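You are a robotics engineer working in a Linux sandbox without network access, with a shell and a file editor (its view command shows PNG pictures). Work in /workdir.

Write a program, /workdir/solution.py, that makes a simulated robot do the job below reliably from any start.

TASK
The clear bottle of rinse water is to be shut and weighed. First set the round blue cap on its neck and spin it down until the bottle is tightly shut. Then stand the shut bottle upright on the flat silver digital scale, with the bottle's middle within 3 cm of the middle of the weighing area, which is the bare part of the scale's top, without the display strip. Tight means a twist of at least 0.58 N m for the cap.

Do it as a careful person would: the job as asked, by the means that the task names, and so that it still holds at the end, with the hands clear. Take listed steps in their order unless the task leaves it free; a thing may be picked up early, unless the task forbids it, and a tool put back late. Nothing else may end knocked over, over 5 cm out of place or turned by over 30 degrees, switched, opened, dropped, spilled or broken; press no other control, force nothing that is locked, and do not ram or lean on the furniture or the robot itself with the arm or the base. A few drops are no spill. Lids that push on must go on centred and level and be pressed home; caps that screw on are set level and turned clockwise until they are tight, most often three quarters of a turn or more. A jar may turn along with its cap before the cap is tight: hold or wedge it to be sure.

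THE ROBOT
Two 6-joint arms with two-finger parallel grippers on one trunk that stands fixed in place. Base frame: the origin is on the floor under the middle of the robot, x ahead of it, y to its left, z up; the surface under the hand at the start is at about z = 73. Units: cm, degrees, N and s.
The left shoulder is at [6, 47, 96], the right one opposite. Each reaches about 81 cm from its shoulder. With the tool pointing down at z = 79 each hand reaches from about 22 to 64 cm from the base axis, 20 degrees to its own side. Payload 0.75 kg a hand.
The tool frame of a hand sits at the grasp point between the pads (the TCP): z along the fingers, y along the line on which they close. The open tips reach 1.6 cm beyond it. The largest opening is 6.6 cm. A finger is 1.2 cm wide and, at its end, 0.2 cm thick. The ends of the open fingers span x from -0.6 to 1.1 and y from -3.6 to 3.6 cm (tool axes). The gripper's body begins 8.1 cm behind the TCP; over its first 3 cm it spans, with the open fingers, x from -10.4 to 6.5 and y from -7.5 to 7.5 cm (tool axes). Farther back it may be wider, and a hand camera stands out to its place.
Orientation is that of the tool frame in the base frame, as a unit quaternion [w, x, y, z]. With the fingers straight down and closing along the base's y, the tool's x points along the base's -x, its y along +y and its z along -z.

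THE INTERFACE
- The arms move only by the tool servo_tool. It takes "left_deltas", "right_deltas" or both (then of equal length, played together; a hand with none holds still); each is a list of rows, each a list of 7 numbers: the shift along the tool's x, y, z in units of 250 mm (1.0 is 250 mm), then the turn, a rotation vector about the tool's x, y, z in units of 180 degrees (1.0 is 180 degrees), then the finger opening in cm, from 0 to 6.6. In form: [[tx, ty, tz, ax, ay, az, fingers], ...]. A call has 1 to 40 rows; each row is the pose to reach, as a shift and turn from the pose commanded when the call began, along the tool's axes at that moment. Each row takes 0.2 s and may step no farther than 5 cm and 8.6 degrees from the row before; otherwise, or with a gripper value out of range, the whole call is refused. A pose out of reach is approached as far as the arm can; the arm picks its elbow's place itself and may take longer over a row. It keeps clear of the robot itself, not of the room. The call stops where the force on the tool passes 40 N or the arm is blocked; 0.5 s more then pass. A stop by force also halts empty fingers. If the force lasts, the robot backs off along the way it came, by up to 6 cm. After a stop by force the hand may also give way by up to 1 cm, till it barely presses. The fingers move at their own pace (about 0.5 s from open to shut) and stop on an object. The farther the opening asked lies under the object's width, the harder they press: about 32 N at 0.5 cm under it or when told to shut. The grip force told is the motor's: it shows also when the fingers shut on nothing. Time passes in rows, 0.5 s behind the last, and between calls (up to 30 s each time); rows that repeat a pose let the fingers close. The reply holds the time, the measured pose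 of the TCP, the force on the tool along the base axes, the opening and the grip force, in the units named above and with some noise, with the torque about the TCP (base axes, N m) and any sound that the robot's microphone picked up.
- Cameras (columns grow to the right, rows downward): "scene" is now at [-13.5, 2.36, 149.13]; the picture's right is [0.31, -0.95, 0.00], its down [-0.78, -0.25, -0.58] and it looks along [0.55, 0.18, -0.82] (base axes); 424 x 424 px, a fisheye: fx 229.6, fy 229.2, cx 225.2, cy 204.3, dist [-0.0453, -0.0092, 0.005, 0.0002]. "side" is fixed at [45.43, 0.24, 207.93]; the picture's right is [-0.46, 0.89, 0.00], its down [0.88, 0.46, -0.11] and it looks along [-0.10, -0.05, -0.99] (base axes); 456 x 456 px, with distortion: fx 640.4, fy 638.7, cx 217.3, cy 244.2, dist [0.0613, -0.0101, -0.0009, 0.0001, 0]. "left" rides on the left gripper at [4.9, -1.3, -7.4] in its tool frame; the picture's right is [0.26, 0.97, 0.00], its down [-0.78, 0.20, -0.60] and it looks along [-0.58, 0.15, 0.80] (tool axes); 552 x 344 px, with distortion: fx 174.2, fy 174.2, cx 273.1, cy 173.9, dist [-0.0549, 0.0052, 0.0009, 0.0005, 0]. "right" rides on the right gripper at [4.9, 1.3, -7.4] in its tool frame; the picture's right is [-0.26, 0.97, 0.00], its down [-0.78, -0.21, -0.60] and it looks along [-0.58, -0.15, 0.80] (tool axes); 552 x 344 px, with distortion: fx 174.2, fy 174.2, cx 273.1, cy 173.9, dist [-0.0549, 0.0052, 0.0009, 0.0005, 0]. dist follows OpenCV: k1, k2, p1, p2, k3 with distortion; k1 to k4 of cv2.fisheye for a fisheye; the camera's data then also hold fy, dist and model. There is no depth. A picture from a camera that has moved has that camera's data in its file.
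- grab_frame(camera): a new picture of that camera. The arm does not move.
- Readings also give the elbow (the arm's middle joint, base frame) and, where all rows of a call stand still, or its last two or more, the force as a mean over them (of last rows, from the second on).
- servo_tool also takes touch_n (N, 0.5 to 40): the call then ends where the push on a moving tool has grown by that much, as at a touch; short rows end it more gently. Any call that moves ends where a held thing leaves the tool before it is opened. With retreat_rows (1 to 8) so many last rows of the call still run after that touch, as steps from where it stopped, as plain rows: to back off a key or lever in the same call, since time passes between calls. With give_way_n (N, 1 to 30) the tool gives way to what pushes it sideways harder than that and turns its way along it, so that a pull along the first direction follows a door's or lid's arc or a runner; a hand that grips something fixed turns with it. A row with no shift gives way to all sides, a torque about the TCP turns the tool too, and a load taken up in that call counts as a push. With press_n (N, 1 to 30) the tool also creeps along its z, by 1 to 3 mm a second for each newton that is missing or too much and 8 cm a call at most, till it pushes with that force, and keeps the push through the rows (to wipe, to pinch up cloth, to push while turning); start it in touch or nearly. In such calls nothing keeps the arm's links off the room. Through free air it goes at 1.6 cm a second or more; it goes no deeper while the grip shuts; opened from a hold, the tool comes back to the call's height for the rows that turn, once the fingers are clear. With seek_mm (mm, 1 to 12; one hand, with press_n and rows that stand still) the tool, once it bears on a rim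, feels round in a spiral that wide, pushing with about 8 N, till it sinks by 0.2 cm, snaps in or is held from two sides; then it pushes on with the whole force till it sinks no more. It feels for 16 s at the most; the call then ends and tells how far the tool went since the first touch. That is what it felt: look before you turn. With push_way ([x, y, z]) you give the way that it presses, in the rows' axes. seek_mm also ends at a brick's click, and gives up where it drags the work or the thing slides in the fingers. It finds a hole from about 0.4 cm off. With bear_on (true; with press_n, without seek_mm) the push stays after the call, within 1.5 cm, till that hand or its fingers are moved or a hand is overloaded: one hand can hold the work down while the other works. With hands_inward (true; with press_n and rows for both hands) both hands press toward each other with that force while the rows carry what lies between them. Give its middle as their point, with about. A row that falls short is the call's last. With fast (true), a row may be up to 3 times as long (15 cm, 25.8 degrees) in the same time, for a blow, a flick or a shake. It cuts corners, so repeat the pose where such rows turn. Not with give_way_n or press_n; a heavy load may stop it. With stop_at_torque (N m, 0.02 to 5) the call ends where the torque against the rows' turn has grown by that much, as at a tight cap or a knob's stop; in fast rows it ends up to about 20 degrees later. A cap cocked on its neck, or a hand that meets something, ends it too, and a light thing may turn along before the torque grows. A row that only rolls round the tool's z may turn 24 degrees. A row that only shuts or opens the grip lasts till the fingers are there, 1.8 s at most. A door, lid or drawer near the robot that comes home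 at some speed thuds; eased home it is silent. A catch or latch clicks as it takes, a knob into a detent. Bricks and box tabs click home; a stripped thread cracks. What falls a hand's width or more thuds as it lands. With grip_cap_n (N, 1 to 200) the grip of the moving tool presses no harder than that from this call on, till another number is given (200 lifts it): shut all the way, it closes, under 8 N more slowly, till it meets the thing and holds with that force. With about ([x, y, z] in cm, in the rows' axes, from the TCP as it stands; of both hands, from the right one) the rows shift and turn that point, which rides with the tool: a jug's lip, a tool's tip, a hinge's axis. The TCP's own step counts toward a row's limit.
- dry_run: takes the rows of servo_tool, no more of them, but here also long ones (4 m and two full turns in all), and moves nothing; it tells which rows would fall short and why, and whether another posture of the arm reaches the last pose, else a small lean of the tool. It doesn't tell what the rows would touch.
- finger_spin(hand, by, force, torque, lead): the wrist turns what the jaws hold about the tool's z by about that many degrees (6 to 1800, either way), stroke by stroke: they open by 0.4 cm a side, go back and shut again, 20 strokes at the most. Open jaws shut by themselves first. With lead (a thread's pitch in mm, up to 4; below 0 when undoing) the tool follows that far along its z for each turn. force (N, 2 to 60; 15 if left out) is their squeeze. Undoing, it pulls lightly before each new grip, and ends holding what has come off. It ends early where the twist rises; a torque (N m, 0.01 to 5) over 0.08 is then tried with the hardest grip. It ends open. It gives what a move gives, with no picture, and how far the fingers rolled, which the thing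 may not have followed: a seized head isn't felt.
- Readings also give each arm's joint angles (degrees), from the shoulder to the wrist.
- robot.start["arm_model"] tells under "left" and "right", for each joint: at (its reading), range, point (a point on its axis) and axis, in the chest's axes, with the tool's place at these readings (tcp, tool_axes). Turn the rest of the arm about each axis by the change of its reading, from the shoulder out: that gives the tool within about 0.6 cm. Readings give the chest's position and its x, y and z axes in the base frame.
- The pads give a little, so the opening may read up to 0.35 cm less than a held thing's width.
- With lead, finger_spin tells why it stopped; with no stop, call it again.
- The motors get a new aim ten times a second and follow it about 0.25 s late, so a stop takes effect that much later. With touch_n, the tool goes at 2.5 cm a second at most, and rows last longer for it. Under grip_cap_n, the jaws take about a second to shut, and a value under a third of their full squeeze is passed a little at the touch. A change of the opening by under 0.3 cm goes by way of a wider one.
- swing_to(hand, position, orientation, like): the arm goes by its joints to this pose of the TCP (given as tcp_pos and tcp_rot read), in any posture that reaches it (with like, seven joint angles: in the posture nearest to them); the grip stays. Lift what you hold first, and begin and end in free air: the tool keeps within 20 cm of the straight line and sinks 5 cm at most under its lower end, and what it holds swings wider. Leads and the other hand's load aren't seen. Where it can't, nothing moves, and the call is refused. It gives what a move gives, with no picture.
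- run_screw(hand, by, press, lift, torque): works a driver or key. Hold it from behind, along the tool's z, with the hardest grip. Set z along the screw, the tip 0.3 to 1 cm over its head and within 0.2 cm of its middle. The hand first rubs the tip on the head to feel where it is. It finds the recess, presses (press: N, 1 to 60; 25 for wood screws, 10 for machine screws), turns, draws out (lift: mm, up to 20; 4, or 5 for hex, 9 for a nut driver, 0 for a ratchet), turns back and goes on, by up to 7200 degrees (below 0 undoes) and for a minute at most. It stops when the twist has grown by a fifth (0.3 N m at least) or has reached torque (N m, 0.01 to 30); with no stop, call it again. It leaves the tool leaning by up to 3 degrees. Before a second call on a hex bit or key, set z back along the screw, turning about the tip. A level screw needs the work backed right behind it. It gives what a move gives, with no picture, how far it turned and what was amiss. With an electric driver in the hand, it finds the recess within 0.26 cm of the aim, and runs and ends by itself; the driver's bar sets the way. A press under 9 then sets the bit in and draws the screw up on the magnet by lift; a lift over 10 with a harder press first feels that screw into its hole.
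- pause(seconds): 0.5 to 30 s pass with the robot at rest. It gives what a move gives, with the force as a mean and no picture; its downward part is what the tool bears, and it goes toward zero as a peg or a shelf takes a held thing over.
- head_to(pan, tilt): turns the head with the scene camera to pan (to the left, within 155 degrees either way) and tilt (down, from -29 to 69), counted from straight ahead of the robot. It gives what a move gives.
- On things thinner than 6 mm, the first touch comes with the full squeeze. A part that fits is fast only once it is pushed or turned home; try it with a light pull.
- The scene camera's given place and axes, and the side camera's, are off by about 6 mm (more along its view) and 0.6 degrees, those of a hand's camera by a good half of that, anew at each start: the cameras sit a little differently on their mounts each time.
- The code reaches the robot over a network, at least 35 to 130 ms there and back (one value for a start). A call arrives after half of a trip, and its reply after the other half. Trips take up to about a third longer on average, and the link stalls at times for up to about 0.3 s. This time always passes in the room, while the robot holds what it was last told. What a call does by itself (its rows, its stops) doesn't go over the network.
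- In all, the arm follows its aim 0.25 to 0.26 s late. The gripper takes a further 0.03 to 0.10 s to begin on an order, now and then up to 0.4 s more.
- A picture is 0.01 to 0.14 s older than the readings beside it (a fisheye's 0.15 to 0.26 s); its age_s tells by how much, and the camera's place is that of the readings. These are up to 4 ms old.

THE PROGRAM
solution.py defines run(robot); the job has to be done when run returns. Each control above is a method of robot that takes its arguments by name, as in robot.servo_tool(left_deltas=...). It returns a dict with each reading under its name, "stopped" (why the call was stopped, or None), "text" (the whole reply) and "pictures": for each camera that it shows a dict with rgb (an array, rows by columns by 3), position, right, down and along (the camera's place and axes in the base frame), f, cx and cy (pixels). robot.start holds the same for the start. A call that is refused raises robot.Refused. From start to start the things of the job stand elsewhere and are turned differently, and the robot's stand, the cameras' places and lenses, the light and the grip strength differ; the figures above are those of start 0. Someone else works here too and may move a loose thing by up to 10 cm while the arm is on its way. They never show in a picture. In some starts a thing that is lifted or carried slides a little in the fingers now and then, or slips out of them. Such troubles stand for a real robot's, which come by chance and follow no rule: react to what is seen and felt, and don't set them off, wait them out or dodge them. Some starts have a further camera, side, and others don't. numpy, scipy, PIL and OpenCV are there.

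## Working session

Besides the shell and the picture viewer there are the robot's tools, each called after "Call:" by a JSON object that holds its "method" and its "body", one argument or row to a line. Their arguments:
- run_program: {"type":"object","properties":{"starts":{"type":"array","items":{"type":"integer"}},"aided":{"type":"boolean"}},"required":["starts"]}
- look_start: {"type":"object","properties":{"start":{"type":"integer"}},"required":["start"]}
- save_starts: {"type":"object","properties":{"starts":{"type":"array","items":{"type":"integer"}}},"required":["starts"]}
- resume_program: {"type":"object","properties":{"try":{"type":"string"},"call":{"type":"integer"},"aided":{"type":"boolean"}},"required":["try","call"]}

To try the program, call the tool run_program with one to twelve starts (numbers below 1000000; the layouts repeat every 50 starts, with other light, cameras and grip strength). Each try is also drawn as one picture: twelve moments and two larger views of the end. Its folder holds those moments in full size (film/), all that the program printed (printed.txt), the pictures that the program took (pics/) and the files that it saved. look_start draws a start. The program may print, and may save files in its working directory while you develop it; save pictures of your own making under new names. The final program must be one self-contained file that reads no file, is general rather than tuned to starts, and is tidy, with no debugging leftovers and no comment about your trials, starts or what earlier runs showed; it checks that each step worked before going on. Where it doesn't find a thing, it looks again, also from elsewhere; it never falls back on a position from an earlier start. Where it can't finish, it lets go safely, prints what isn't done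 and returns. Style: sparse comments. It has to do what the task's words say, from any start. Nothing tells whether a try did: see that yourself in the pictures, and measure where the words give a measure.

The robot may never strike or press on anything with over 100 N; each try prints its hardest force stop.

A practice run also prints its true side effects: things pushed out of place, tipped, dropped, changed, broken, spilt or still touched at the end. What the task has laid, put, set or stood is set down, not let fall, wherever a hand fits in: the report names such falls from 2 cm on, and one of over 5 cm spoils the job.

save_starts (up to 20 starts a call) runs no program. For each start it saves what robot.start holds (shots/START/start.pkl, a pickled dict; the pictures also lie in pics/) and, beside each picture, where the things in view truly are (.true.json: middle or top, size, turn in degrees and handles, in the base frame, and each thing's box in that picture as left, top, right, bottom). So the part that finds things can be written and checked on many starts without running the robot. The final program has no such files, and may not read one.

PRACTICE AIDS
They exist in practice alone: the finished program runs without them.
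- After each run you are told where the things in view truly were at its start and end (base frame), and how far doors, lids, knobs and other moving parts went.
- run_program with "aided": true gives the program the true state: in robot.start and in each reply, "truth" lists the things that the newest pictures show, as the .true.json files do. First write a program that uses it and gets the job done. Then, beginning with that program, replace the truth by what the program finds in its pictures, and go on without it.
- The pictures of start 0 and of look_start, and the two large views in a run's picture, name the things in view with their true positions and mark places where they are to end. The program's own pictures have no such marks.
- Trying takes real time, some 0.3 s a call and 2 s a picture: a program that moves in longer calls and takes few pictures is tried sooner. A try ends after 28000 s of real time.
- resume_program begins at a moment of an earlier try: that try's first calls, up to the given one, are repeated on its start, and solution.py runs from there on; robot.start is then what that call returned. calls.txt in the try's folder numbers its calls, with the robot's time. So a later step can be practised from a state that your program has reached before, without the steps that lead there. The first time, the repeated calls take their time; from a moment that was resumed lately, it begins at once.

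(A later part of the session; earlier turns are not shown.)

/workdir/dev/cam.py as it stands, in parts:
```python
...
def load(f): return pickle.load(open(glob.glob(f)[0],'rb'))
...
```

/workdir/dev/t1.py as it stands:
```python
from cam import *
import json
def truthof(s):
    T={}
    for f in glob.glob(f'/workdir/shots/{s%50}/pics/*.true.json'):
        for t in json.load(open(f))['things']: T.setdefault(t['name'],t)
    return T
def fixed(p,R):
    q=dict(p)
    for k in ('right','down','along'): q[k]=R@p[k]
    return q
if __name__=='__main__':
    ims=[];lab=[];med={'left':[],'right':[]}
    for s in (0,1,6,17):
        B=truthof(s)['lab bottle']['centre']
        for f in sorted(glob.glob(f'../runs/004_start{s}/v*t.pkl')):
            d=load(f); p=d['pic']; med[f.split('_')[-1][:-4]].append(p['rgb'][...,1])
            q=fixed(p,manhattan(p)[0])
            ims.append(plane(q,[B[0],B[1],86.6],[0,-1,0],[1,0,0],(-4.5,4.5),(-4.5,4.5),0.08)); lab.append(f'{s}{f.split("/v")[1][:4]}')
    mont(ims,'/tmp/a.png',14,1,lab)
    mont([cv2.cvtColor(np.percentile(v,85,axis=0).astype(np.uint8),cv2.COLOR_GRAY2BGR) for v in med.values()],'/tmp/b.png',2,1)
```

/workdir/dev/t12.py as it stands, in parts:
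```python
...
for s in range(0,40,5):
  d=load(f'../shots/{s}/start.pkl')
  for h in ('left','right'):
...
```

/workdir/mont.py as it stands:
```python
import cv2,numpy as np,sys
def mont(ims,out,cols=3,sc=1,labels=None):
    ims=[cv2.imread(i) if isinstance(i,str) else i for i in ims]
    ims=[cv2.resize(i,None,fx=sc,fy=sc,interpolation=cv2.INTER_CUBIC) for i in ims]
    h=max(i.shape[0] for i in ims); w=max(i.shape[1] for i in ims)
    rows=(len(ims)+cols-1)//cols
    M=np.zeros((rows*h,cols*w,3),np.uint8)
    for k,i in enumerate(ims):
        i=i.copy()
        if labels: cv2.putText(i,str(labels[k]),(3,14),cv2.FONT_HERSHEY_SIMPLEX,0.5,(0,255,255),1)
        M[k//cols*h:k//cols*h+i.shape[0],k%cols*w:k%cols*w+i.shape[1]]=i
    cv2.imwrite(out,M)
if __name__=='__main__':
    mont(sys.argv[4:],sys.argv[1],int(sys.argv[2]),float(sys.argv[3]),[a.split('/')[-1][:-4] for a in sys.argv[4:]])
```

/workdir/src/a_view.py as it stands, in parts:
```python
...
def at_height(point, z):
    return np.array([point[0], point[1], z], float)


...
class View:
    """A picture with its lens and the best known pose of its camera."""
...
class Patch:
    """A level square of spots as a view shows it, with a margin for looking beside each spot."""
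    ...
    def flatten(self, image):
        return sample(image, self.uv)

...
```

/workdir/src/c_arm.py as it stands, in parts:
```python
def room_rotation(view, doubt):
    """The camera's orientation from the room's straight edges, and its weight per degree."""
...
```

```bash
cd /workdir; cat src/d_task.py
```

```text
# The height is that of the rim or of the cap's middle; the width is what the fingers close on.
Thing = namedtuple("Thing", "name find height width depth")
CAP = Thing("cap", find_cap, CAP_HEIGHT / 2, 4.5, -0.3)
OPEN_BOTTLE = Thing("open bottle", find_rim, BOTTLE_HEIGHT, 3.65, 0.8)
CAPPED_BOTTLE = Thing("capped bottle", find_cap, BOTTLE_HEIGHT - 0.45, 4.5, -0.4)
SHUT_BOTTLE = Thing("shut bottle", find_cap, BOTTLE_HEIGHT - 0.7, 4.5, 0.2)
WOUND_BACK = tool_axes(75, 90)


def clearance(pos, rot, bottle):
    """The least distance between the open gripper and the bottle."""
    profile = [(z, BOTTLE_RADIUS) for z in (1, 3.5, 6, 8.5)] + [(10, 2.7), (11.5, 2), (BOTTLE_HEIGHT, 2)]
    points = (np.vstack([at_height(bottle, BENCH + z) + circle(16) * r for z, r in profile]) - pos) @ rot
    boxes = [([-10.4, -7.5, -20], [6.5, 7.5, -7]), ([-3, -6, -7], [3, 6, -2]), ([-1.5, -4.8, -2], [1.7, 4.8, 1.6])]
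    return min(np.linalg.norm(points - np.clip(points, *box), axis=1).min() for box in boxes)


class Job:
    def __init__(self, robot):
        self.link = Link(robot)
        self.left, self.right = self.link.arms.values()
        self.cap = self.bottle = self.scale = self.head = None
        self.stage, self.turned = OPEN_BOTTLE, 0.0
        self.front, self.camera_shift = None, np.zeros(3)

    def floor(self, point):
        return BENCH + SCALE_HEIGHT * (self.scale.distance(point) == 0)

    def standing(self, thing, point):
        return at_height(point, self.floor(point) + thing.height)

    def overview(self, pan=0):
        if pan != self.head:
            self.link.call("head_to", pan=pan, tilt=52)
            self.head = pan
        view = View(self.link.call("grab_frame", camera="scene")["pictures"]["scene"])
        view.rot = room_rotation(view, 1)[0]
        return view

    def look_at(self, arm, point, back):
        rot = arm.steepest(point, back, 85)
        pos = point - rot[:, 2] * back
        arm.move(at_height(pos, max(pos[2], RIM + 7)), rot, step=4, rest=1)
        return arm.look()

    def see(self, arm, thing, near, view):
        found = thing.find(view, self.standing(thing, near), 13)
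        log("see", thing.name, found, getattr(view, "dbg", ""))  # DEV
        return None if found is None else arm.note(view, thing.name, found, self.standing(thing, found)[2])

    def see_from_above(self, arm, thing, near):
        near = self.standing(thing, near)
        return self.see(arm, thing, near, self.look_at(arm, near, max(12, RIM + 7 - near[2])))

    def far_cap(self, view, thing):
        """The cap's place as the head camera shows it, or None."""
        found = find_cap(view, np.array([40, 0, BENCH + thing.height]), 50)
        if found is None:
            return None
        uv = view.project(found)
        raised, low = (view.on_level(uv, BENCH + lift + thing.height)[0] for lift in (SCALE_HEIGHT, 0))
        return raised if self.floor(raised) > BENCH else low

    def locate_scale(self):
        def views():
            yield from map(self.overview, HEAD_PANS)
            if self.right.grip:
                yield from (self.look_at(self.right, np.array([42, y, BENCH]), 30) for y in (-25, -10, -40))

        for view in views():
            scale = find_scale(view, (45, -15), 34)
            log("scale", scale and scale.pan, view.dbg, truth("scale"))  # DEV
            if scale is not None:
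                self.scale = scale
                return view
        raise Failed("the scale was not found")

    def locate(self, arm, thing, last):
        def guesses():
            yield last
            for pan in HEAD_PANS:
                self.park(arm)
                view = self.overview(pan)
                if thing is not OPEN_BOTTLE:
                    yield self.far_cap(view, thing)
                if thing is not CAP:
                    yield from bottle_guesses(view)
            for y in np.sign(arm.shoulder[1]) * np.array([-12, 5, 22, 39]):
                yield from np.array([[34, y, BENCH], [50, y, BENCH]])

        for guess in guesses():
            if guess is not None and guess[0] < 65 and gap(guess, arm.shoulder) < 88:
                found = self.see_from_above(arm, thing, guess)
                if found is not None:
                    return found
        raise Failed(f"the {thing.name} was not found")

    def withdraw(self, arm):
        pos, rot = arm.pose()
        if pos[2] < RIM + 5:
            arm.move(pos + UP * 4, rot)
            arm.move(at_height(pos - rot[:, 2] * 4, RIM + 8), rot)

    def park(self, arm):
        self.withdraw(arm)
        pos = np.array([38, arm.shoulder[1] * 0.77, RIM + 10])
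        if np.linalg.norm(arm.pose()[0] - pos) > 2:
            arm.move(pos, tool_axes(arm.bearing(pos), 85), step=4.5)
        arm.current.clear()

    def close_in(self, arm, thing, place, axes_at):
        """Brings the hand just over a thing, following it if it has moved; gives its place and the hand's axes."""
        for _ in range(4):
            rot = axes_at(place)
            facing = rot if rot[2, 2] < -0.7 else arm.steepest(place + UP * 5)
            arm.move(place + UP * (5.5 - thing.depth) - facing @ PAD, facing, rest=1)
            seen = self.see(arm, thing, place, arm.look())
            if seen is not None and gap(seen, place) < 1.5:
                return seen, rot
            self.withdraw(arm)
            place = self.locate(arm, thing, place if seen is None else seen)
        raise Failed(f"the {thing.name} doesn't stay in view")

    def grasp(self, arm, thing, place, axes_at):
        place, rot = self.close_in(arm, thing, place, axes_at)
        pos = place - UP * thing.depth - rot @ PAD
        arm.move(pos + UP * 3, rot, tries=2, within=0.3)
        arm.move(pos, rot, tries=3, within=0.2, step=0.8)
        arm.fingers(0)
        self.check_grip(arm, thing)
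        arm.took_at = arm.pose()[0][2] - self.floor(place)
        return place

    def check_grip(self, arm, thing):
        if not arm.holds(thing.width):
            raise Failed(f"the {arm.name} hand has no proper hold of the {thing.name}")

    def carry(self, arm, thing, place, stops):
        """Takes a thing from where it stands through the given places, the hand swinging with the arm."""
        pos, rot = arm.pose()
        for stop in stops:
            swing = turn(UP * (arm.bearing(stop) - arm.bearing(place)))
            arm.move(stop + swing @ (pos - place), swing @ rot, tries=4, within=0.5, step=1.5,
                     load=0 if thing is CAP else BOTTLE_WEIGHT)
            self.check_grip(arm, thing)

    def release(self, arm):
        """Opens the hand; what it carries is set down first."""
        pos, rot = arm.pose()
        if arm is self.right and arm.took_at is not None:
            self.bottle = self.standing(self.stage, pos)
        with suppress(Failed):
            if arm.opening < 1:
                arm.move(pos + UP * 3, rot)
            elif arm.took_at is not None:
                arm.move(at_height(pos, self.floor(pos) + arm.took_at - 0.2), rot, tries=2, within=0.4, step=0.4)
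        arm.took_at = None
        arm.current.clear()
        if arm.grip < OPEN:
            arm.fingers(OPEN)

    def side_spot(self):
        return self.standing(CAP, np.array([self.front + 11, max(30, self.bottle[1] + 17), 0]))

    def cap_axes(self, place):
        """The hand straight down if reach and the bottle allow it, else leaning."""
        arm = self.left
        for pitch in (90, 70, 55):
            headings = (10, 30, -10, 50, -30, 70, 90) if pitch == 90 else arm.bearing(place) + np.array([0, -25, 25, -50, 50])
            room = [min(clearance(place + UP, rot, self.bottle), arm.slack(place + UP * 6, rot) - 1.5, 1.5)
                    for rot in (tool_axes(heading, pitch) for heading in headings)]
            log("room", pitch, np.array(room))  # DEV
            if max(room) > 0.6:
                return tool_axes(headings[np.argmax(room)], pitch)
        raise Failed("the hand can't get at the cap")

    def pick_cap(self):
        arm = self.left
        for _ in range(2):
            self.cap = self.grasp(arm, CAP, self.locate(arm, CAP, self.cap), self.cap_axes)
            place, self.cap, rot = self.cap, self.side_spot(), arm.pose()[1]
            free = all(clearance(p + UP * 3, rot, self.bottle) > 0.5 for p in np.linspace(place, self.cap, 8))
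            lift = UP * (2.2 if free else BOTTLE_HEIGHT + 3)
            self.carry(arm, CAP, place, [place + lift, self.cap + lift])
            if rot[2, 2] < -0.99:
                return
            self.release(arm)
            self.withdraw(arm)
        raise Failed("the cap can't be taken from above")

    def within_reach(self, place):
        return (self.left.slack(place, WOUND_BACK) > 5.5 and gap(place, self.right.shoulder) < 64
                and self.floor(place) == BENCH)

    def work_spot(self):
        spot = np.array([max(self.front + 6, 34), -5, RIM])
        while spot[1] < 15 and (self.left.slack(spot, WOUND_BACK) < 8 or self.scale.distance(spot) < 7):
            spot[1] += 0.5
        return spot

    def move_bottle(self, target):
        """Carries the bottle just clear of the bench, and of the scale where the way leads to it."""
        arm, thing = self.right, self.stage

        def axes_at(place):
            return tool_axes(arm.bearing(place), arm.carrying_pitch(np.linspace(place, at_height(target(), RIM), 4) + UP * 2))

        place = self.bottle = self.grasp(arm, thing, self.bottle, axes_at)
        low, high = (BENCH + thing.height + 1.2 + z for z in (0, SCALE_HEIGHT))
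        for _ in range(3):
            goal = target()
            way = np.linspace(place, goal, 30)
            away = self.scale.distance(way)
            over = away <= np.clip(away[0] - 0.3, 0, 7)
            stops = [at_height(place, low)] if place[2] < low and not over[0] else []
            if over.any():
                rise = way[max(over.argmax() - 1, 0)]
                stops += [at_height(rise, low)] * len(stops) + [at_height(rise, high)]
            stops.append(at_height(goal, high if over.any() else low))
            self.carry(arm, thing, place, stops)
            place = stops[-1]
            self.locate_scale()
            if gap(target(), goal) < 1.5:
                break
        arm.look()  # DEV
        self.release(arm)
        self.withdraw(arm)

    def hold_bottle(self):
        arm = self.right
        self.bottle, rot = self.close_in(arm, self.stage, self.bottle, lambda place: tool_axes(arm.bearing(place), 0))
        if self.left.slack(self.bottle, WOUND_BACK) < 3:
            raise Failed("the bottle stands out of the left hand's reach")
        pos = at_height(self.bottle, BENCH + 11.5)
        arm.move(pos - rot[:, 2] * 7 + UP * 4, rot)
        arm.move(pos - rot[:, 2] * 4.5, rot, tries=2, within=0.3)
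        arm.move(pos, rot, step=1.2)
        arm.move(pos - UP * 1.4, rot, tries=2, within=0.25, step=0.8)
        self.grip_shoulder()

    def grip_shoulder(self):
        """The body is too wide for the jaws, so they bear down on the shoulder and pinch it there."""
        arm = self.right
        arm.grip = 0
        arm.servo([[0] * 6 + [OPEN]] * 8 + [[0] * 7] * 3, press_n=10, push_way=[1, 0, 0], bear_on=True)
        if arm.opening < 5.6:
            raise Failed("the bottle's shoulder is not between the fingers")

    def free_shoulder(self):
        """Even open, the jaws stick on the shoulder, so the left hand holds the bottle down as they rise."""
        arm = self.right
        pos, rot = arm.pose()
        if rot[2, 2] < -0.25 or pos[2] > RIM - 1:
            return
        if pos[2] < BENCH + 10.5:
            if not self.left_on_top():
                self.empty_left()
                self.take_top()
            self.left.servo([[0] * 7] * 6, press_n=10, bear_on=True)
        if arm.grip == 0:
            arm.steer(arm.aim[0] + UP * 4.5, arm.aim[1], step=1)
        arm.grip = OPEN
        pos, rot = at_height(pos, BENCH + 11.2), tool_axes(arm.bearing(pos), 0)
        arm.move(pos, rot, tries=6, within=0.4, step=1)
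        if arm.pose()[0][2] < pos[2] - 0.6:
            raise Failed("the right hand doesn't come off the bottle")
        arm.move(pos - rot[:, 2] * 7, rot, step=1.5)

    def held_cap(self, view):
        """Where the cap sits in the left hand, and its axes, in tool axes."""
        pos, rot = self.left.pose()
        centre, tilt, share = fit_cap(view, pos + rot[:, 2], rot, held=True)
        log("held", (centre - pos) @ rot, tilt, share)  # DEV
        if share < 0.6 or abs(tilt) > 20 or not self.left.holds(CAP.width):
            raise Failed("the cap is not properly in the fingers")
        return (centre - pos) @ rot, turn([0, tilt, 0])

    def cap_is_on(self):
        held, tilt = self.held_cap(self.left.look())
        pos, rot = self.left.pose()
        log("cap on?", pos + rot @ held, np.degrees(np.arccos(-(rot @ tilt)[2, 2])))  # DEV
        return (pos + rot @ held)[2] < RIM + 0.3 and (rot @ tilt)[2, 2] < -np.cos(np.radians(7))

    def set_cap(self):
        arm = self.left
        self.held_cap(arm.look())
        arm.move(at_height(arm.pose()[0], RIM + 7), arm.pose()[1])
        for _ in range(4):
            arm.move(self.bottle + UP * 7 - WOUND_BACK[:, 0] * 3, WOUND_BACK, rest=1)
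            view = arm.look()
            rim = find_rim(view, self.bottle, 3)
            if rim is None:
                raise Failed("the rim is not in the left hand's view")
            self.bottle = arm.note(view, OPEN_BOTTLE.name, rim, RIM)
            for over, tries in ((2.5, 1), (1.4, 1), (0.5, 3)):
                held, tilt = self.held_cap(view)
                rot = WOUND_BACK @ tilt.T
                arm.move(self.bottle + UP * (CAP_HEIGHT / 2 + over) - rot @ held, rot, tries, step=1.5, rest=1)
                view = arm.look() if over > 1 else None
            arm.servo([[0] * 7] * 10, press_n=8, seek_mm=5)
            if self.cap_is_on():
                self.stage, self.turned, arm.took_at = CAPPED_BOTTLE, 0.0, None
                return
            arm.move(arm.pose()[0] + UP * 3.5, arm.pose()[1])
        raise Failed("the cap doesn't go onto the neck")

    def regrip_cap(self):
        arm = self.left
        arm.ease()
        arm.fingers(CAP.width + 1.5)
        pos = arm.pose()[0]
        centre, _, share = fit_cap(arm.look(), pos - UP)
        log("cap at", centre, centre - pos, share)  # DEV
        if share < 0.6 or gap(centre, self.bottle) > 2:
            raise Failed("the cap is not where it was set")
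        arm.move(centre + UP, WOUND_BACK, tries=3, within=0.2)
        arm.fingers(0)
        self.check_grip(arm, CAP)
        if self.right.opening < 6.1:
            self.grip_shoulder()

    def screw(self):
        arm = self.left
        for _ in range(8):
            self.regrip_cap()
            arm.ease(1.3)
            before = arm.joints[5]
            stopped = arm.ease(1.3, 110, swing=5, stop_at_torque=0.25)
            self.turned += before - arm.joints[5]
            if stopped and self.tighten():
                self.stage = SHUT_BOTTLE
                return
        raise Failed("the cap doesn't get tight")

    def tighten(self):
        arm = self.left
        self.regrip_cap()
        twists = [0.0]
        while len(twists) < 20 and np.mean(twists[-2:]) < TWIST_AIMED:
            arm.servo([[0, 0, 0, 0, 0, 3 / 180, 0]])
            twists.append(arm.reading("torque")[2])
        log("twists", self.turned, np.array(twists))  # DEV
        arm.ease()
        self.right.look()  # DEV
        return np.mean(twists[-3:]) > TWIST_NEEDED or np.mean(twists[-2:]) >= TWIST_AIMED

    def left_on_top(self):
        return self.left.took_at is None and self.left.holds(self.stage.width)

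    def take_top(self):
        self.withdraw(self.left)
        self.bottle = self.grasp(self.left, self.stage, self.bottle, lambda place: WOUND_BACK)
        self.left.took_at = None

    def empty_left(self):
        arm = self.left
        if arm.took_at is not None and arm.opening > 1 and gap(arm.pose()[0], self.cap) > 3:
            self.withdraw(arm)
            arm.move(at_height(self.cap, RIM + 7), WOUND_BACK)
        self.release(arm)

    def clear_hands(self):
        self.free_shoulder()
        self.release(self.right)
        self.empty_left()
        self.park(self.left)
        self.park(self.right)

    def shut(self):
        view = self.locate_scale()
        self.bottle = self.locate(self.right, self.stage, self.bottle)
        if self.front is None:
            self.front = max(bench_edge(view), min(self.bottle[0] - 14, self.scale.centre[0] - 21))
            log("front", self.front)  # DEV
        if self.stage is OPEN_BOTTLE:
            self.park(self.right)
            self.pick_cap()
            self.bottle = self.locate(self.right, self.stage, self.bottle)
            if not self.within_reach(self.bottle) and gap(self.bottle, self.work_spot()) > 2:
                self.move_bottle(self.work_spot)
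            self.hold_bottle()
            self.set_cap()
        else:
            self.hold_bottle()
            self.take_top()
        self.screw()

    def pan(self):
        """The middle of the weighing area as the right hand's camera would place it."""
        return self.scale.pan + self.camera_shift

    def off_centre(self):
        """How far the upright bottle stands from the middle of the weighing area."""
        view = self.locate_scale()
        seen = self.far_cap(view, self.stage)
        self.bottle = self.locate(self.right, self.stage, self.bottle if seen is None else seen)
        log("off centre", self.bottle - self.scale.pan, seen is not None and seen - self.scale.pan)  # DEV
        if seen is not None and gap(seen, self.bottle) < 2.5:
            self.camera_shift = at_height(self.bottle - seen, 0)
        return gap(self.bottle, self.pan())

    def weigh(self):
        for allowed in (1.8, 1.8, 2.5):
            if self.off_centre() < allowed:
                return
            self.move_bottle(self.pan)
            self.park(self.right)
        raise Failed("the bottle is not in the middle of the weighing area")

    def persist(self, step, tries):
        for _ in range(tries):
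            try:
                self.clear_hands()
                step()
                return True
            except Failed as trouble:
                print(trouble)
                log("TROUBLE", trouble); [self.link.call("grab_frame", camera=c) for c in ("left", "right", "scene")]  # DEV
        return False


def run(robot):
    job = Job(robot)
    job.left.look()
    job.right.look()
    if not job.persist(job.shut, 6):
        print("Not done: the bottle is neither tightly shut nor on the scale.")
    elif not job.persist(job.weigh, 6):
        print("Not done: the bottle is shut, but doesn't stand in the middle of the scale.")
    if not job.persist(lambda: None, 3):
        print("Not done: the hands are not clear.")
    job.overview()  # DEV
```

```bash
cd /workdir; cat dev/hooks.py dev/lib.py build.sh rep.py; ls dev; ls runs
```

```text
import pickle
np.set_printoptions(suppress=True,linewidth=200,precision=2)
_log=None; _n=[0]; _T={}
def log(*a):
    global _log
    if _log is None: _log=open('log.txt','w')
    print(*[round(float(x),2) if isinstance(x,(float,np.floating)) else x for x in a],file=_log,flush=True)
def truth(name):
    t=_T.get({'rim':'lab bottle','open bottle':'lab bottle','capped bottle':'cap','shut bottle':'cap','scale':'digital scale pan'}.get(name,name))
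    return '' if t is None else f"T{t.get('centre',t.get('top'))} y{t.get('yaw')} t{t.get('tilt')}"
def record(control,args,r,link):
    _n[0]+=1
    for t in r.get('truth') or []: _T[t['name']]=t
    if control=='grab_frame':
        d={k:v for k,v in link.state.items() if k!='pictures'}; d['pic']=r['pictures'][args['camera']]
        d['cal']={h:(a.offsets,a.mount) for h,a in getattr(link,'arms',{}).items()}
        pickle.dump(d,open(f"v{_n[0]:03d}_{args['camera']}.pkl",'wb')); log(f"#{_n[0]} pic",args['camera'],*((truth('cap'),truth('rim')) if r.get('truth') else ())); return
    h=args.get('hand') or ('left' if 'left_deltas' in args else 'right')
    extra=[l for l in r['text'].split('\n') if not l.startswith(('t:','left_','right_','chest','head','left joints','right joints'))]
    o={k:v for k,v in args.items() if 'deltas' not in k}
    a=getattr(link,'arms',{}).get(h); oh='left' if h=='right' else 'right'
    log(f"  #{_n[0]} t{r['t']}",'' if control=='servo_tool' else control,h[0],o or '',*((a.pose()[0],'j6',a.joints[5]) if a else ()),'F',r[h+'_force'],'Mz',r[h+'_torque'][2],'w',r[h+'_opening'],r[h+'_grasp_force'],'|',r[oh+'_opening'],r[oh+'_torque'][2],r[oh+'_force'][2],r['stopped'] or '',*[e for e in extra if not r['stopped'] or r['stopped'] not in e])
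from cam import load,glob,mont,plane,rotof,manhattan,pickle,sideview
from t1 import truthof,fixed
for _f in sorted(glob.glob('/workdir/src/*.py')): exec(open(_f).read())
np.set_printoptions(suppress=True,linewidth=170,precision=2)
def log(*a): pass
def truth(n): return ''
def record(*a): pass
class Fake:
    def __init__(s,d): s.state=dict(d)
    def set(s,d): s.state.update(d); s.d=d
    def call(s,c,camera): return {'pictures':{camera:s.d['pic']}}
def tru(d,n):
    for t in d.get('truth') or []:
        if t['name']==n: return t
    return {}
def placed(f):
    d=load(f); h=f[:-4].split('_')[-1]; k=Fake(d); k.set(d); A=Arm(k,h); A.offsets,A.mount=d['cal'][h]
    A.calibrate=lambda v:None
    return A,A.look(),d
#!/bin/bash
# build.sh final | build.sh [extra.py]
cd /workdir
if [ "$1" = final ]; then cat src/*.py | grep -v '# DEV' > solution.py; else cat src/*.py dev/hooks.py $@ > solution.py; fi
python3 -m py_compile solution.py
import sys,glob,re,pickle,numpy as np
for r in sorted(sum([glob.glob(f'/workdir/runs/{a}*') for a in sys.argv[1:]],[]),key=lambda r:(r.split('_')[0],int(r.split('start')[-1]))):
    L=[re.sub(r' \]',']',re.sub(r'\[ ','[',re.sub(' +',' ',l.rstrip()))) for l in open(r+'/log.txt')]
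    out=[]
    for i,l in enumerate(L):
        if 'passed its limit' in l and not l.startswith('TR'): out.append('FSTOP'+l.split()[0])
        if 'left the tool' in l and not l.startswith('TR'): out.append('SLIP'+l.split()[0])
        if 'swing_to' in l: out.append('SWING'+l.split()[0])
        if 'push_way' in l: out.append('hold '+re.search(r' w (\S+ \S+)',l)[1])
        if l.startswith('cap on?'): out.append('on '+' '.join(l.split()[-2:]))
        if l.startswith('held') and abs(float(l.split()[-2]))>4 and 'tilt' not in ' '.join(out[-1:]): out.append('tilt '+l.split()[-2])
        if l.startswith('twists'): out.append(l[7:]+' rw '+L[i-1].split('|')[1].split()[0])
        if l.startswith('off centre'): last=l
        if l.startswith('see') and 'None' in l: out.append('MISS '+l[4:9]+[k for k in L[:i] if ' pic ' in k][-1].split()[0])
        if l.startswith('scale None'): out.append('NOSCALE')
        if l.startswith('TROUBLE'): out.append('\n   !! '+[k for k in L[:i] if k.lstrip().startswith('#')][-1][:42]+' '+l[8:110]+' '+str([k.split(' ',3)[-1] for k in L[i:] if ' pic ' in k][2:3])+'\n   ')
    print('==',r.split('/')[-1],'; '.join(out),locals().pop('last',''),*[l for l in open(r+'/printed.txt') if l.startswith('Not')])
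base.py
cam.py
e1.py
e2.py
e3.py
e4.py
e5.py
e6.py
e7.py
hooks.py
lib.py
show.py
t1.py
t10.py
t11.py
t12.py
t13.py
t14.py
t15.py
t16.py
t2.py
t3.py
t4.py
t5.py
t6.py
t7.py
t8.py
t9.py
003_start0
004_start0
004_start1
004_start17
004_start18
004_start5
004_start6
005_start0
006_start0
007_start0
008_start14
008_start17
008_start5
009_start0
010_start0
011_start0
011_start1
011_start2
011_start3
012_start0
012_start1
012_start2
012_start3
013_start0
013_start1
013_start2
013_start3
014_start0
014_start3
015_start0
015_start1
015_start3
015_start33
016_start0
016_start18
016_start22
016_start27
016_start35
016_start4
017_start2
017_start22
017_start27
017_start28
017_start30
017_start32
017_start37
```

```bash
cd /workdir/dev; cat t16.py; cat t15.py | head -40; cat cam.py | head -60; python3 -c "
from lib import *
import json
print(json.load(open(glob.glob('../shots/30/pics/*scene.true.json')[0])))
"; ls ../shots/30 ../shots/30/pics
```

```text
from lib import *
import sys
ims=[]
for f in sorted(glob.glob('/workdir/runs/017_start30/v*scene.pkl'))[:6]:
    d=load(f); v=View(d['pic']); o=np.maximum(v.project([42,-33,74]).astype(int)-60,0)
    ims.append(cv2.resize(v.rgb[o[1]:o[1]+120,o[0]:o[0]+120,::-1].astype(np.uint8),None,fx=3.5,fy=3.5,interpolation=cv2.INTER_CUBIC))
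mont(ims,'/tmp/m.png',3)
from lib import *
ims=[]
for f in ('016_start4/v013_left','016_start4/v015_left','015_start3/v013_left','015_start3/v015_left'):
    A,v,d=placed(f'/workdir/runs/{f}.pkl'); near=np.array(tru(d,'cap')['centre']); r=find_cap(v,near,13)
    uv=cap_outline(v,r,np.eye(3))[1]; o=np.maximum(uv.mean(0).astype(int)-50,0)
    im=cv2.resize(v.rgb[o[1]:o[1]+100,o[0]:o[0]+100,::-1].astype(np.uint8),None,fx=3.5,fy=3.5,interpolation=cv2.INTER_CUBIC)
    for p in (uv-o+0.5)*3.5: cv2.circle(im,tuple(p.astype(int)),1,(0,0,255),-1)
    ims.append(im)
mont(ims,'/tmp/m.png',4)
import numpy as np, cv2, pickle, glob, sys
sys.path.insert(0,'/workdir')
from mont import mont
from scipy.spatial.transform import Rotation as Rot
def load(f): return pickle.load(open(glob.glob(f)[0],'rb'))
def axes(p): return np.array([p['right'],p['down'],p['along']],float)
def project(p,P):
    P=np.asarray(P,float); q=(P-p['position'])@axes(p).T; k=p['dist']
    if p['model']=='fisheye':
        r=np.hypot(q[...,0],q[...,1])+1e-9; t=np.arctan2(r,q[...,2]); t2=t*t
        s=t*(1+t2*(k[0]+t2*(k[1]+t2*(k[2]+t2*k[3]))))/r; x,y=q[...,0]*s,q[...,1]*s
    else:
        z=np.maximum(q[...,2],1e-3); a,b=q[...,0]/z,q[...,1]/z; r2=a*a+b*b; s=1+r2*(k[0]+r2*(k[1]+r2*k[4]))
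        x=a*s+2*k[2]*a*b+k[3]*(r2+2*a*a); y=b*s+k[2]*(r2+2*b*b)+2*k[3]*a*b
    return np.stack([p['f']*x+p['cx'],p['fy']*y+p['cy']],-1)
def plane(p,o,u,v,ur,vr,res):
    U,V=np.meshgrid(np.arange(*ur,res),np.arange(*vr,res)[::-1])
    uv=project(p,np.asarray(o)+U[...,None]*np.asarray(u)+V[...,None]*np.asarray(v)).astype(np.float32)
    return cv2.remap(np.ascontiguousarray(p['rgb'][...,::-1]),uv[...,0],uv[...,1],cv2.INTER_CUBIC)
def sideview(p,B,ur=(-6,6),vr=(72,90),res=0.025):
    d=np.array(B)-p['position']; d[2]=0; d/=np.linalg.norm(d); u=np.array([d[1],-d[0],0])
    im=plane(p,[B[0],B[1],0],u,[0,0,1],ur,vr,res)
    for z in range(int(vr[0]),int(vr[1])):
        y=int((vr[1]-z)/res); cv2.line(im,(0,y),(25,y),(0,255,0),1); cv2.putText(im,str(z),(26,y+4),0,0.4,(0,255,0))
    for x in range(int(ur[0]),int(ur[1])):
        X=int((x-ur[0])/res); cv2.line(im,(X,0),(X,10 if x else 30),(0,255,0),1)
    return im
def rotof(d,h):
    w,x,y,z=d[h+'_tcp_rot']; return Rot.from_quat([x,y,z,w]).as_matrix()
def rays(p,uv):
    uv=np.asarray(uv,np.float64).reshape(-1,1,2); K=np.array([[p['f'],0,p['cx']],[0,p['fy'],p['cy']],[0,0,1.]])
    if p['model']=='fisheye': q=cv2.fisheye.undistortPoints(uv,K,np.asarray(p['dist'],float))
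    else: q=cv2.undistortPointsIter(uv,K,np.asarray(p['dist'],float),None,None,(3,40,1e-6))
    q=np.c_[q.reshape(-1,2),np.ones(len(q))]; return q/np.linalg.norm(q,axis=1,keepdims=True)
def segments(p):
    g=cv2.cvtColor(p['rgb'],cv2.COLOR_RGB2GRAY); g=cv2.resize(g,None,fx=2,fy=2,interpolation=cv2.INTER_CUBIC)
    L=cv2.createLineSegmentDetector(cv2.LSD_REFINE_STD,0.6).detect(g)[0].reshape(-1,4); L=(L-0.5)/2
    ln=np.hypot(L[:,0]-L[:,2],L[:,1]-L[:,3]); k=ln>10
    return L[k],ln[k]
def manhattan(p,draw=False):
    L,ln=segments(p); A=axes(p)
    a,b=rays(p,L[:,:2])@A,rays(p,L[:,2:])@A
    n=np.cross(a,b); n/=np.linalg.norm(n,axis=1,keepdims=True); m=a+b; m/=np.linalg.norm(m,axis=1,keepdims=True)
    sig=np.hypot(1.2/ln**1.25,0.004)
    R=np.eye(3)
    for s in (6,6,4,4,3,2,2,1.5,1,1,.5,.5,0,0,0):
        nn=n@R.T; mm=m@R.T; lev=np.sqrt(np.maximum(1-mm**2,0.02)); e=nn/lev; k=np.abs(e).argmin(1); i=np.arange(len(k))
        r=e[i,k]; sg=np.hypot(sig,np.radians(s)/2)
        w=1/sg**2/(1+(r/(2*sg))**2)**2*(np.minimum(ln,40)/40 if s>1 else 1)
        J=np.cross(nn,np.eye(3)[k])/lev[i,k][:,None]
        H=J.T@(J*w[:,None]); R=Rot.from_rotvec(-np.linalg.solve(H+np.eye(3)*10,J.T@(w*r))).as_matrix()@R
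    inl=np.abs(r)<2*sig
    im=None
    if draw:
        im=cv2.resize(p['rgb'][...,::-1],None,fx=2,fy=2)
        for l,kk,ok in zip(L,k,inl): cv2.line(im,tuple((l[:2]*2).astype(int)),tuple((l[2:]*2).astype(int)),[(0,0,255),(0,255,0),(255,0,0)][kk] if ok else (0,255,255),2 if ok else 1)
    return R,np.degrees(np.sqrt(np.diag(np.linalg.inv(H)))),[int(ln[inl&(k==j)].sum()) for j in range(3)],im
{'time_s': 0.0, 'things': [{'name': 'lab bottle', 'centre': [37.6, -6.0, 79.8], 'size': [7.0, 7.0, 13.6], 'yaw': -158.0, 'tilt': 0, 'foot_top_z': [73.0, 86.6], 'box': [252, 167, 274, 200]}, {'name': 'digital scale pan', 'top': [39.3, -36.3, 74.8], 'size': [14.6, 14.0], 'yaw': -90.0}, {'name': 'glass tube', 'centre': [55.0, -26.1, 78.8], 'size': [2.3, 2.3, 9.2], 'yaw': -90.0, 'tilt': 3, 'foot_top_z': [74.1, 83.5], 'box': [306, 149, 315, 165]}, {'name': 'glass tube', 'centre': [55.0, -18.9, 78.8], 'size': [2.3, 2.3, 9.2], 'yaw': -90.0, 'tilt': 3, 'foot_top_z': [74.1, 83.5]}, {'name': 'glass tube', 'centre': [70.5, -25.7, 95.5], 'size': [2.3, 2.3, 9.2], 'yaw': -90.0, 'tilt': 0, 'foot_top_z': [90.9, 100.2]}, {'name': 'glass tube', 'centre': [70.5, -22.8, 95.5], 'size': [2.3, 2.3, 9.2], 'yaw': -90.0, 'tilt': 0, 'foot_top_z': [90.9, 100.2]}, {'name': 'glass tube', 'centre': [70.5, -28.5, 95.5], 'size': [2.3, 2.3, 9.2], 'yaw': -90.0, 'tilt': 0, 'foot_top_z': [90.9, 100.2]}, {'name': 'glass tube', 'centre': [70.5, -20.0, 95.5], 'size': [2.3, 2.3, 9.2], 'yaw': -90.0, 'tilt': 0, 'foot_top_z': [90.9, 100.2], 'box': [295, 94, 308, 113]}, {'name': 'glass tube', 'centre': [70.5, -31.3, 95.5], 'size': [2.3, 2.3, 9.2], 'yaw': -90.0, 'tilt': 0, 'foot_top_z': [90.9, 100.2]}, {'name': 'cap', 'centre': [34.0, 8.0, 74.3], 'size': [4.7, 4.7, 2.6], 'yaw': -90.0, 'tilt': 0, 'foot_top_z': [73.0, 75.6], 'box':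 [218, 188, 231, 202]}, {'name': 'glass tube', 'centre': [70.5, -34.2, 95.5], 'size': [2.3, 2.3, 9.2], 'yaw': -90.0, 'tilt': 0, 'foot_top_z': [90.9, 100.2]}, {'name': 'digital scale', 'centre': [37.5, -36.3, 73.9], 'size': [17.0, 22.0, 1.8], 'yaw': -90.0, 'tilt': 0, 'foot_top_z': [73.0, 74.8], 'box': [312, 176, 353, 226]}, {'name': 'blue tube stand', 'centre': [55.0, -26.3, 75.5], 'size': [19.0, 6.0, 5.0], 'yaw': -90.0, 'tilt': 0, 'foot_top_z': [73.0, 78.0], 'box': [286, 152, 329, 174]}, {'name': 'glass tube', 'centre': [70.3, -11.8, 101.0], 'size': [2.3, 2.3, 9.2], 'yaw': -90.0, 'tilt': 3, 'foot_top_z': [96.3, 105.7], 'box': [281, 81, 290, 96]}, {'name': 'glass tube', 'centre': [70.5, -37.0, 95.5], 'size': [2.3, 2.3, 9.2], 'yaw': -90.0, 'tilt': 0, 'foot_top_z': [90.9, 100.2]}, {'name': 'glass tube', 'centre': [73.6, -25.7, 95.5], 'size': [2.3, 2.3, 9.2], 'yaw': -90.0, 'tilt': 0, 'foot_top_z': [90.9, 100.2]}]}
../shots/30:
pics
start.pkl

../shots/30/pics:
000_left.json
000_left.png
000_left.true.json
000_right.json
000_right.png
000_right.true.json
000_scene.json
000_scene.png
000_scene.true.json
000_side.json
000_side.png
000_side.true.json
```

```bash
cd /workdir/dev; cat > t17.py <<'E'
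from lib import *
import json
def alltruth(s):
    T={}
    for f in glob.glob(f'../shots/{s}/pics/*.true.json'):
        for t in json.load(open(f))['things']: T[t['name']]=t
    return T
if __name__=='__main__':
  ims=[]
  for s in range(40):
    d=load(f'../shots/{s}/start.pkl'); T=alltruth(s)
    c=T.get('digital scale',{}).get('centre')
    print(s,c,T.get('digital scale',{}).get('yaw'),T.get('digital scale',{}).get('size'),T.get('digital scale pan',{}).get('top'),T.get('cap',{}).get('centre'),T.get('lab bottle',{}).get('centre'),T.get('blue tube stand',{}).get('centre'))
    if c is None: continue
    v=View(d['pictures']['scene']); v.rot=room_rotation(v,1)[0]
    p=Patch(v,at_height(c,74.8),18,0,0.2)
    im=np.stack([p.flatten(v.rgb[...,k]) for k in (2,1,0)],-1)[::-1,::-1].astype(np.uint8).copy()
    cv2.putText(im,str(s),(3,14),0,0.5,(0,0,255)); ims.append(im)
  mont(ims,'/tmp/m.png',8)
E
python3 t17.py
```

```text
0 [47.5, -24.2, 73.9] -90.0 [17.0, 22.0, 1.8] [49.3, -24.2, 74.8] [44.0, 13.0, 74.3] [45.5, -5.5, 79.8] [65.0, -14.2, 75.5]
1 [46.5, -21.0, 73.9] -90.0 [17.0, 22.0, 1.8] [48.3, -21.0, 74.8] [39.0, 13.0, 74.3] [34.4, 2.5, 79.8] [64.0, -11.0, 75.5]
2 [37.5, -30.6, 73.9] -90.0 [17.0, 22.0, 1.8] [39.3, -30.6, 74.8] [34.0, 13.0, 74.3] [43.5, -16.3, 79.8] None
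3 [43.6, -26.0, 73.9] -90.0 [17.0, 22.0, 1.8] [45.4, -26.0, 74.8] [44.0, 8.0, 74.3] [52.0, -5.4, 79.8] [61.1, -16.0, 75.5]
4 [47.5, -24.8, 73.9] -90.0 [17.0, 22.0, 1.8] [49.3, -24.8, 74.8] [44.0, 13.0, 74.3] [48.8, -1.8, 79.8] [65.0, -14.8, 75.5]
5 [47.5, -28.9, 73.9] -90.0 [17.0, 22.0, 1.8] [49.3, -28.9, 74.8] [44.0, 13.0, 74.3] [38.9, -6.1, 79.8] [65.0, -18.9, 75.5]
6 [37.5, -22.0, 73.9] -90.0 [17.0, 22.0, 1.8] [39.3, -22.0, 74.8] [34.0, 18.0, 74.3] [44.1, 5.0, 79.8] [55.0, -12.0, 75.5]
7 [33.4, -21.0, 73.9] -90.0 [17.0, 22.0, 1.8] [35.2, -21.0, 74.8] [34.0, 13.0, 74.3] [38.2, -5.7, 79.8] None
8 [49.6, -26.0, 73.9] -90.0 [17.0, 22.0, 1.8] [51.4, -26.0, 74.8] [39.0, 8.0, 74.3] [54.2, 3.4, 79.8] [67.1, -16.0, 75.5]
9 [46.7, -16.0, 73.9] -90.0 [17.0, 22.0, 1.8] [48.5, -16.0, 74.8] [39.0, 18.0, 74.3] [35.2, 0.9, 79.8] None
10 [47.5, -19.5, 73.9] -90.0 [17.0, 22.0, 1.8] [49.3, -19.5, 74.8] [44.0, 18.0, 74.3] [39.9, 3.9, 79.8] [65.0, -9.5, 75.5]
11 [42.5, -24.6, 73.9] -90.0 [17.0, 22.0, 1.8] [44.3, -24.6, 74.8] [39.0, 13.0, 74.3] [43.2, 0.7, 79.8] [60.0, -14.6, 75.5]
12 [38.5, -16.0, 73.9] -90.0 [17.0, 22.0, 1.8] [40.3, -16.0, 74.8] [39.0, 18.0, 74.3] [33.9, -1.2, 79.8] [56.0, -6.0, 75.5]
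13 [37.5, -25.3, 73.9] -90.0 [17.0, 22.0, 1.8] [39.3, -25.3, 74.8] [34.0, 13.0, 74.3] [27.0, 2.4, 79.8] [55.0, -15.3, 75.5]
14 [47.5, -26.4, 73.9] -90.0 [17.0, 22.0, 1.8] [49.3, -26.4, 74.8] [44.0, 13.0, 74.3] [41.0, 2.7, 79.8] None
15 [42.5, -23.4, 73.9] -90.0 [17.0, 22.0, 1.8] [44.3, -23.4, 74.8] [39.0, 18.0, 74.3] [46.8, -8.5, 79.8] [60.0, -13.4, 75.5]
16 [42.5, -27.9, 73.9] -90.0 [17.0, 22.0, 1.8] [44.3, -27.9, 74.8] [39.0, 13.0, 74.3] [46.8, -0.3, 79.8] [60.0, -17.9, 75.5]
17 [53.5, -21.0, 73.9] -90.0 [17.0, 22.0, 1.8] [55.3, -21.0, 74.8] [44.0, 13.0, 74.3] [40.3, -0.2, 79.8] None
18 [42.5, -30.0, 73.9] -90.0 [17.0, 22.0, 1.8] [44.3, -30.0, 74.8] [39.0, 13.0, 74.3] [40.9, 2.8, 79.8] [60.0, -20.0, 75.5]
19 [43.5, -21.0, 73.9] -90.0 [17.0, 22.0, 1.8] [45.3, -21.0, 74.8] [34.0, 13.0, 74.3] [47.3, -5.8, 79.8] None
20 [42.5, -30.4, 73.9] -90.0 [17.0, 22.0, 1.8] [44.3, -30.4, 74.8] [39.0, 8.0, 74.3] [31.7, -9.6, 79.8] [60.0, -20.4, 75.5]
21 [42.5, -26.6, 73.9] -90.0 [17.0, 22.0, 1.8] [44.3, -26.6, 74.8] [39.0, 13.0, 74.3] [41.8, -3.4, 79.8] [60.0, -16.6, 75.5]
22 [54.3, -16.0, 73.9] -90.0 [17.0, 22.0, 1.8] [56.1, -16.0, 74.8] [44.0, 18.0, 74.3] [53.2, 7.3, 79.8] None
23 [47.5, -27.1, 73.9] -90.0 [17.0, 22.0, 1.8] [49.3, -27.1, 74.8] [44.0, 13.0, 74.3] [45.8, -0.3, 79.8] None
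24 [44.0, -16.0, 73.9] -90.0 [17.0, 22.0, 1.8] [45.8, -16.0, 74.8] [34.0, 18.0, 74.3] [48.7, 7.4, 79.8] None
25 [44.8, -26.0, 73.9] -90.0 [17.0, 22.0, 1.8] [46.6, -26.0, 74.8] [39.0, 8.0, 74.3] [52.8, 2.1, 79.8] None
26 [42.5, -30.3, 73.9] -90.0 [17.0, 22.0, 1.8] [44.3, -30.3, 74.8] [39.0, 13.0, 74.3] [34.9, -1.9, 79.8] [60.0, -20.3, 75.5]
27 [47.5, -32.3, 73.9] -90.0 [17.0, 22.0, 1.8] [49.3, -32.3, 74.8] [44.0, 8.0, 74.3] [51.9, -12.3, 79.8] None
28 [42.5, -36.2, 73.9] -90.0 [17.0, 22.0, 1.8] [44.3, -36.2, 74.8] [39.0, 8.0, 74.3] [32.5, -12.7, 79.8] [60.0, -26.2, 75.5]
29 [37.3, -21.0, 73.9] -90.0 [17.0, 22.0, 1.8] [39.1, -21.0, 74.8] [39.0, 13.0, 74.3] [46.4, 3.6, 79.8] [54.8, -11.0, 75.5]
30 [37.5, -36.3, 73.9] -90.0 [17.0, 22.0, 1.8] [39.3, -36.3, 74.8] [34.0, 8.0, 74.3] [37.6, -6.0, 79.8] [55.0, -26.3, 75.5]
31 [42.5, -23.4, 73.9] -90.0 [17.0, 22.0, 1.8] [44.3, -23.4, 74.8] [39.0, 18.0, 74.3] [34.1, -3.0, 79.8] [60.0, -13.4, 75.5]
32 [47.5, -28.2, 73.9] -90.0 [17.0, 22.0, 1.8] [49.3, -28.2, 74.8] [44.0, 13.0, 74.3] [55.4, -12.1, 79.8] [65.0, -18.2, 75.5]
33 [37.5, -25.2, 73.9] -90.0 [17.0, 22.0, 1.8] [39.3, -25.2, 74.8] [34.0, 13.0, 74.3] [34.1, 3.5, 79.8] [55.0, -15.2, 75.5]
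34 [47.5, -24.2, 73.9] -90.0 [17.0, 22.0, 1.8] [49.3, -24.2, 74.8] [44.0, 13.0, 74.3] [55.6, -4.6, 79.8] [65.0, -14.2, 75.5]
35 [42.5, -21.2, 73.9] -90.0 [17.0, 22.0, 1.8] [44.3, -21.2, 74.8] [39.0, 18.0, 74.3] [48.3, 12.2, 79.8] [60.0, -11.2, 75.5]
36 [42.5, -31.6, 73.9] -90.0 [17.0, 22.0, 1.8] [44.3, -31.6, 74.8] [39.0, 13.0, 74.3] [44.4, -4.4, 79.8] None
37 [49.5, -16.0, 73.9] -90.0 [17.0, 22.0, 1.8] [51.3, -16.0, 74.8] [39.0, 18.0, 74.3] [49.8, 14.6, 79.8] [67.0, -6.0, 75.5]
38 [47.5, -17.8, 73.9] -90.0 [17.0, 22.0, 1.8] [49.3, -17.8, 74.8] [44.0, 13.0, 74.3] [52.7, 1.9, 79.8] None
39 [37.5, -31.3, 73.9] -90.0 [17.0, 22.0, 1.8] [39.3, -31.3, 74.8] None [42.0, -5.8, 79.8] None
```

View /tmp/m.png

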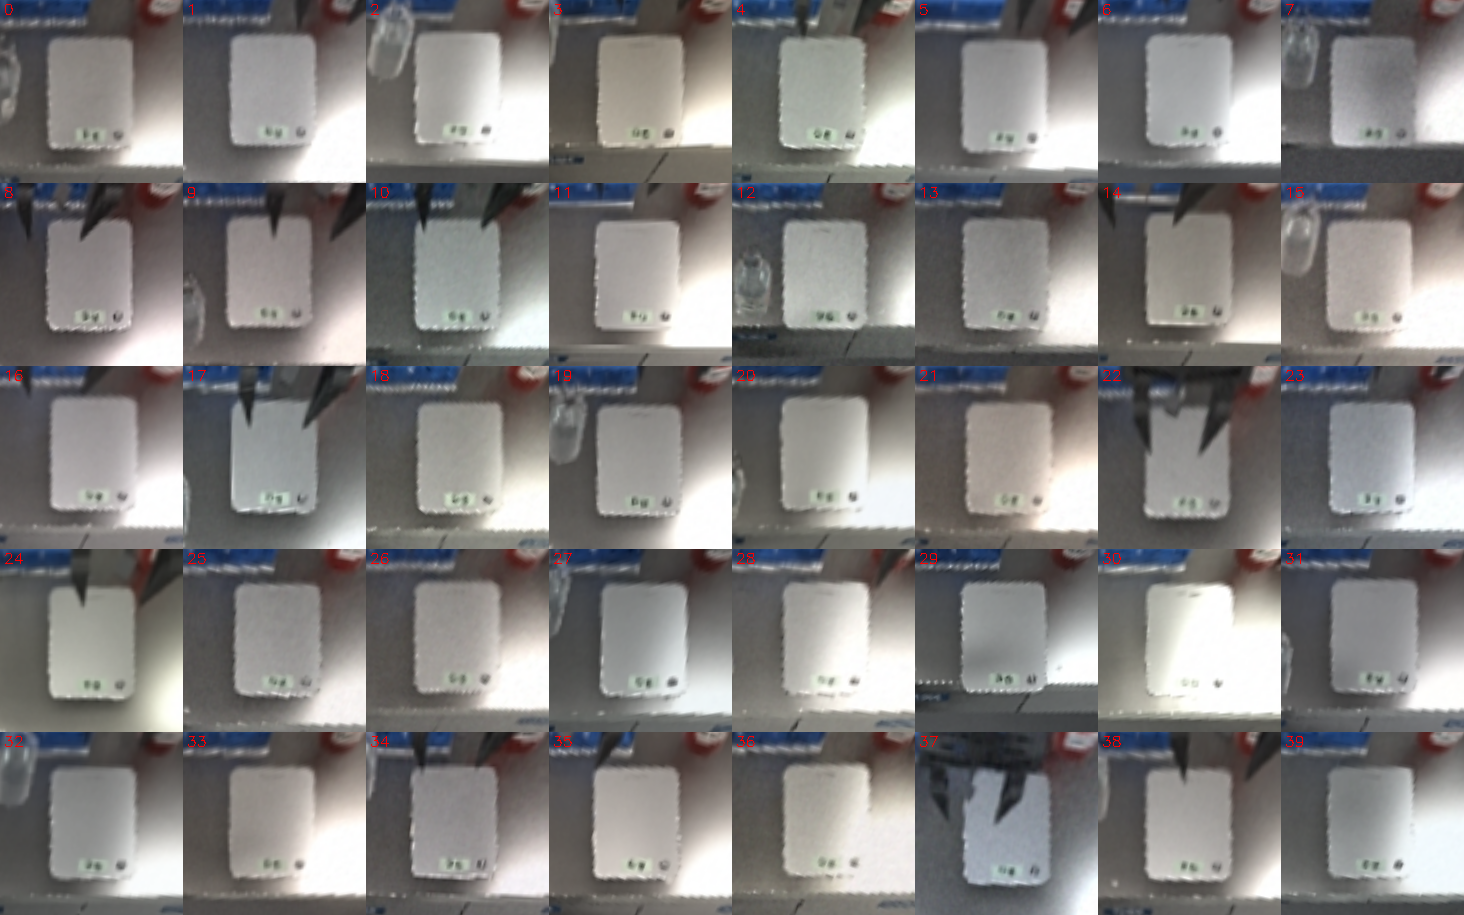

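Call:
{"method": "save_starts", "body": {
  "starts": [80,130,180,230,280,330,380,430,78,128,178,228,89,139,52,102,57,107,72,87]
}}

```text
shots/80: start.pkl, pics/000_scene.true.json, pics/000_right.true.json, pics/000_left.true.json, pics/000_side.true.json
shots/130: start.pkl, pics/000_scene.true.json, pics/000_right.true.json, pics/000_left.true.json, pics/000_side.true.json
shots/180: start.pkl, pics/000_scene.true.json, pics/000_right.true.json, pics/000_left.true.json, pics/000_side.true.json
shots/230: start.pkl, pics/000_scene.true.json, pics/000_right.true.json, pics/000_left.true.json, pics/000_side.true.json
shots/280: start.pkl, pics/000_scene.true.json, pics/000_right.true.json, pics/000_left.true.json, pics/000_side.true.json
shots/330: start.pkl, pics/000_scene.true.json, pics/000_right.true.json, pics/000_left.true.json, pics/000_side.true.json
shots/380: start.pkl, pics/000_scene.true.json, pics/000_right.true.json, pics/000_left.true.json, pics/000_side.true.json
shots/430: start.pkl, pics/000_scene.true.json, pics/000_right.true.json, pics/000_left.true.json, pics/000_side.true.json
shots/78: start.pkl, pics/000_scene.true.json, pics/000_right.true.json, pics/000_left.true.json, pics/000_side.true.json
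shots/128: start.pkl, pics/000_scene.true.json, pics/000_right.true.json, pics/000_left.true.json, pics/000_side.true.json
shots/178: start.pkl, pics/000_scene.true.json, pics/000_right.true.json, pics/000_left.true.json, pics/000_side.true.json
shots/228: start.pkl, pics/000_scene.true.json, pics/000_right.true.json, pics/000_left.true.json, pics/000_side.true.json
shots/89: start.pkl, pics/000_scene.true.json, pics/000_right.true.json, pics/000_left.true.json, pics/000_side.true.json
shots/139: start.pkl, pics/000_scene.true.json, pics/000_right.true.json, pics/000_left.true.json, pics/000_side.true.json
shots/52: start.pkl, pics/000_scene.true.json, pics/000_right.true.json, pics/000_left.true.json, pics/000_side.true.json
shots/102: start.pkl, pics/000_scene.true.json, pics/000_right.true.json, pics/000_left.true.json, pics/000_side.true.json
shots/57: start.pkl, pics/000_scene.true.json, pics/000_right.true.json, pics/000_left.true.json, pics/000_side.true.json
shots/107: start.pkl, pics/000_scene.true.json, pics/000_right.true.json, pics/000_left.true.json, pics/000_side.true.json
shots/72: start.pkl, pics/000_scene.true.json, pics/000_right.true.json, pics/000_left.true.json, pics/000_side.true.json
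shots/87: start.pkl, pics/000_scene.true.json, pics/000_right.true.json, pics/000_left.true.json, pics/000_side.true.json
```

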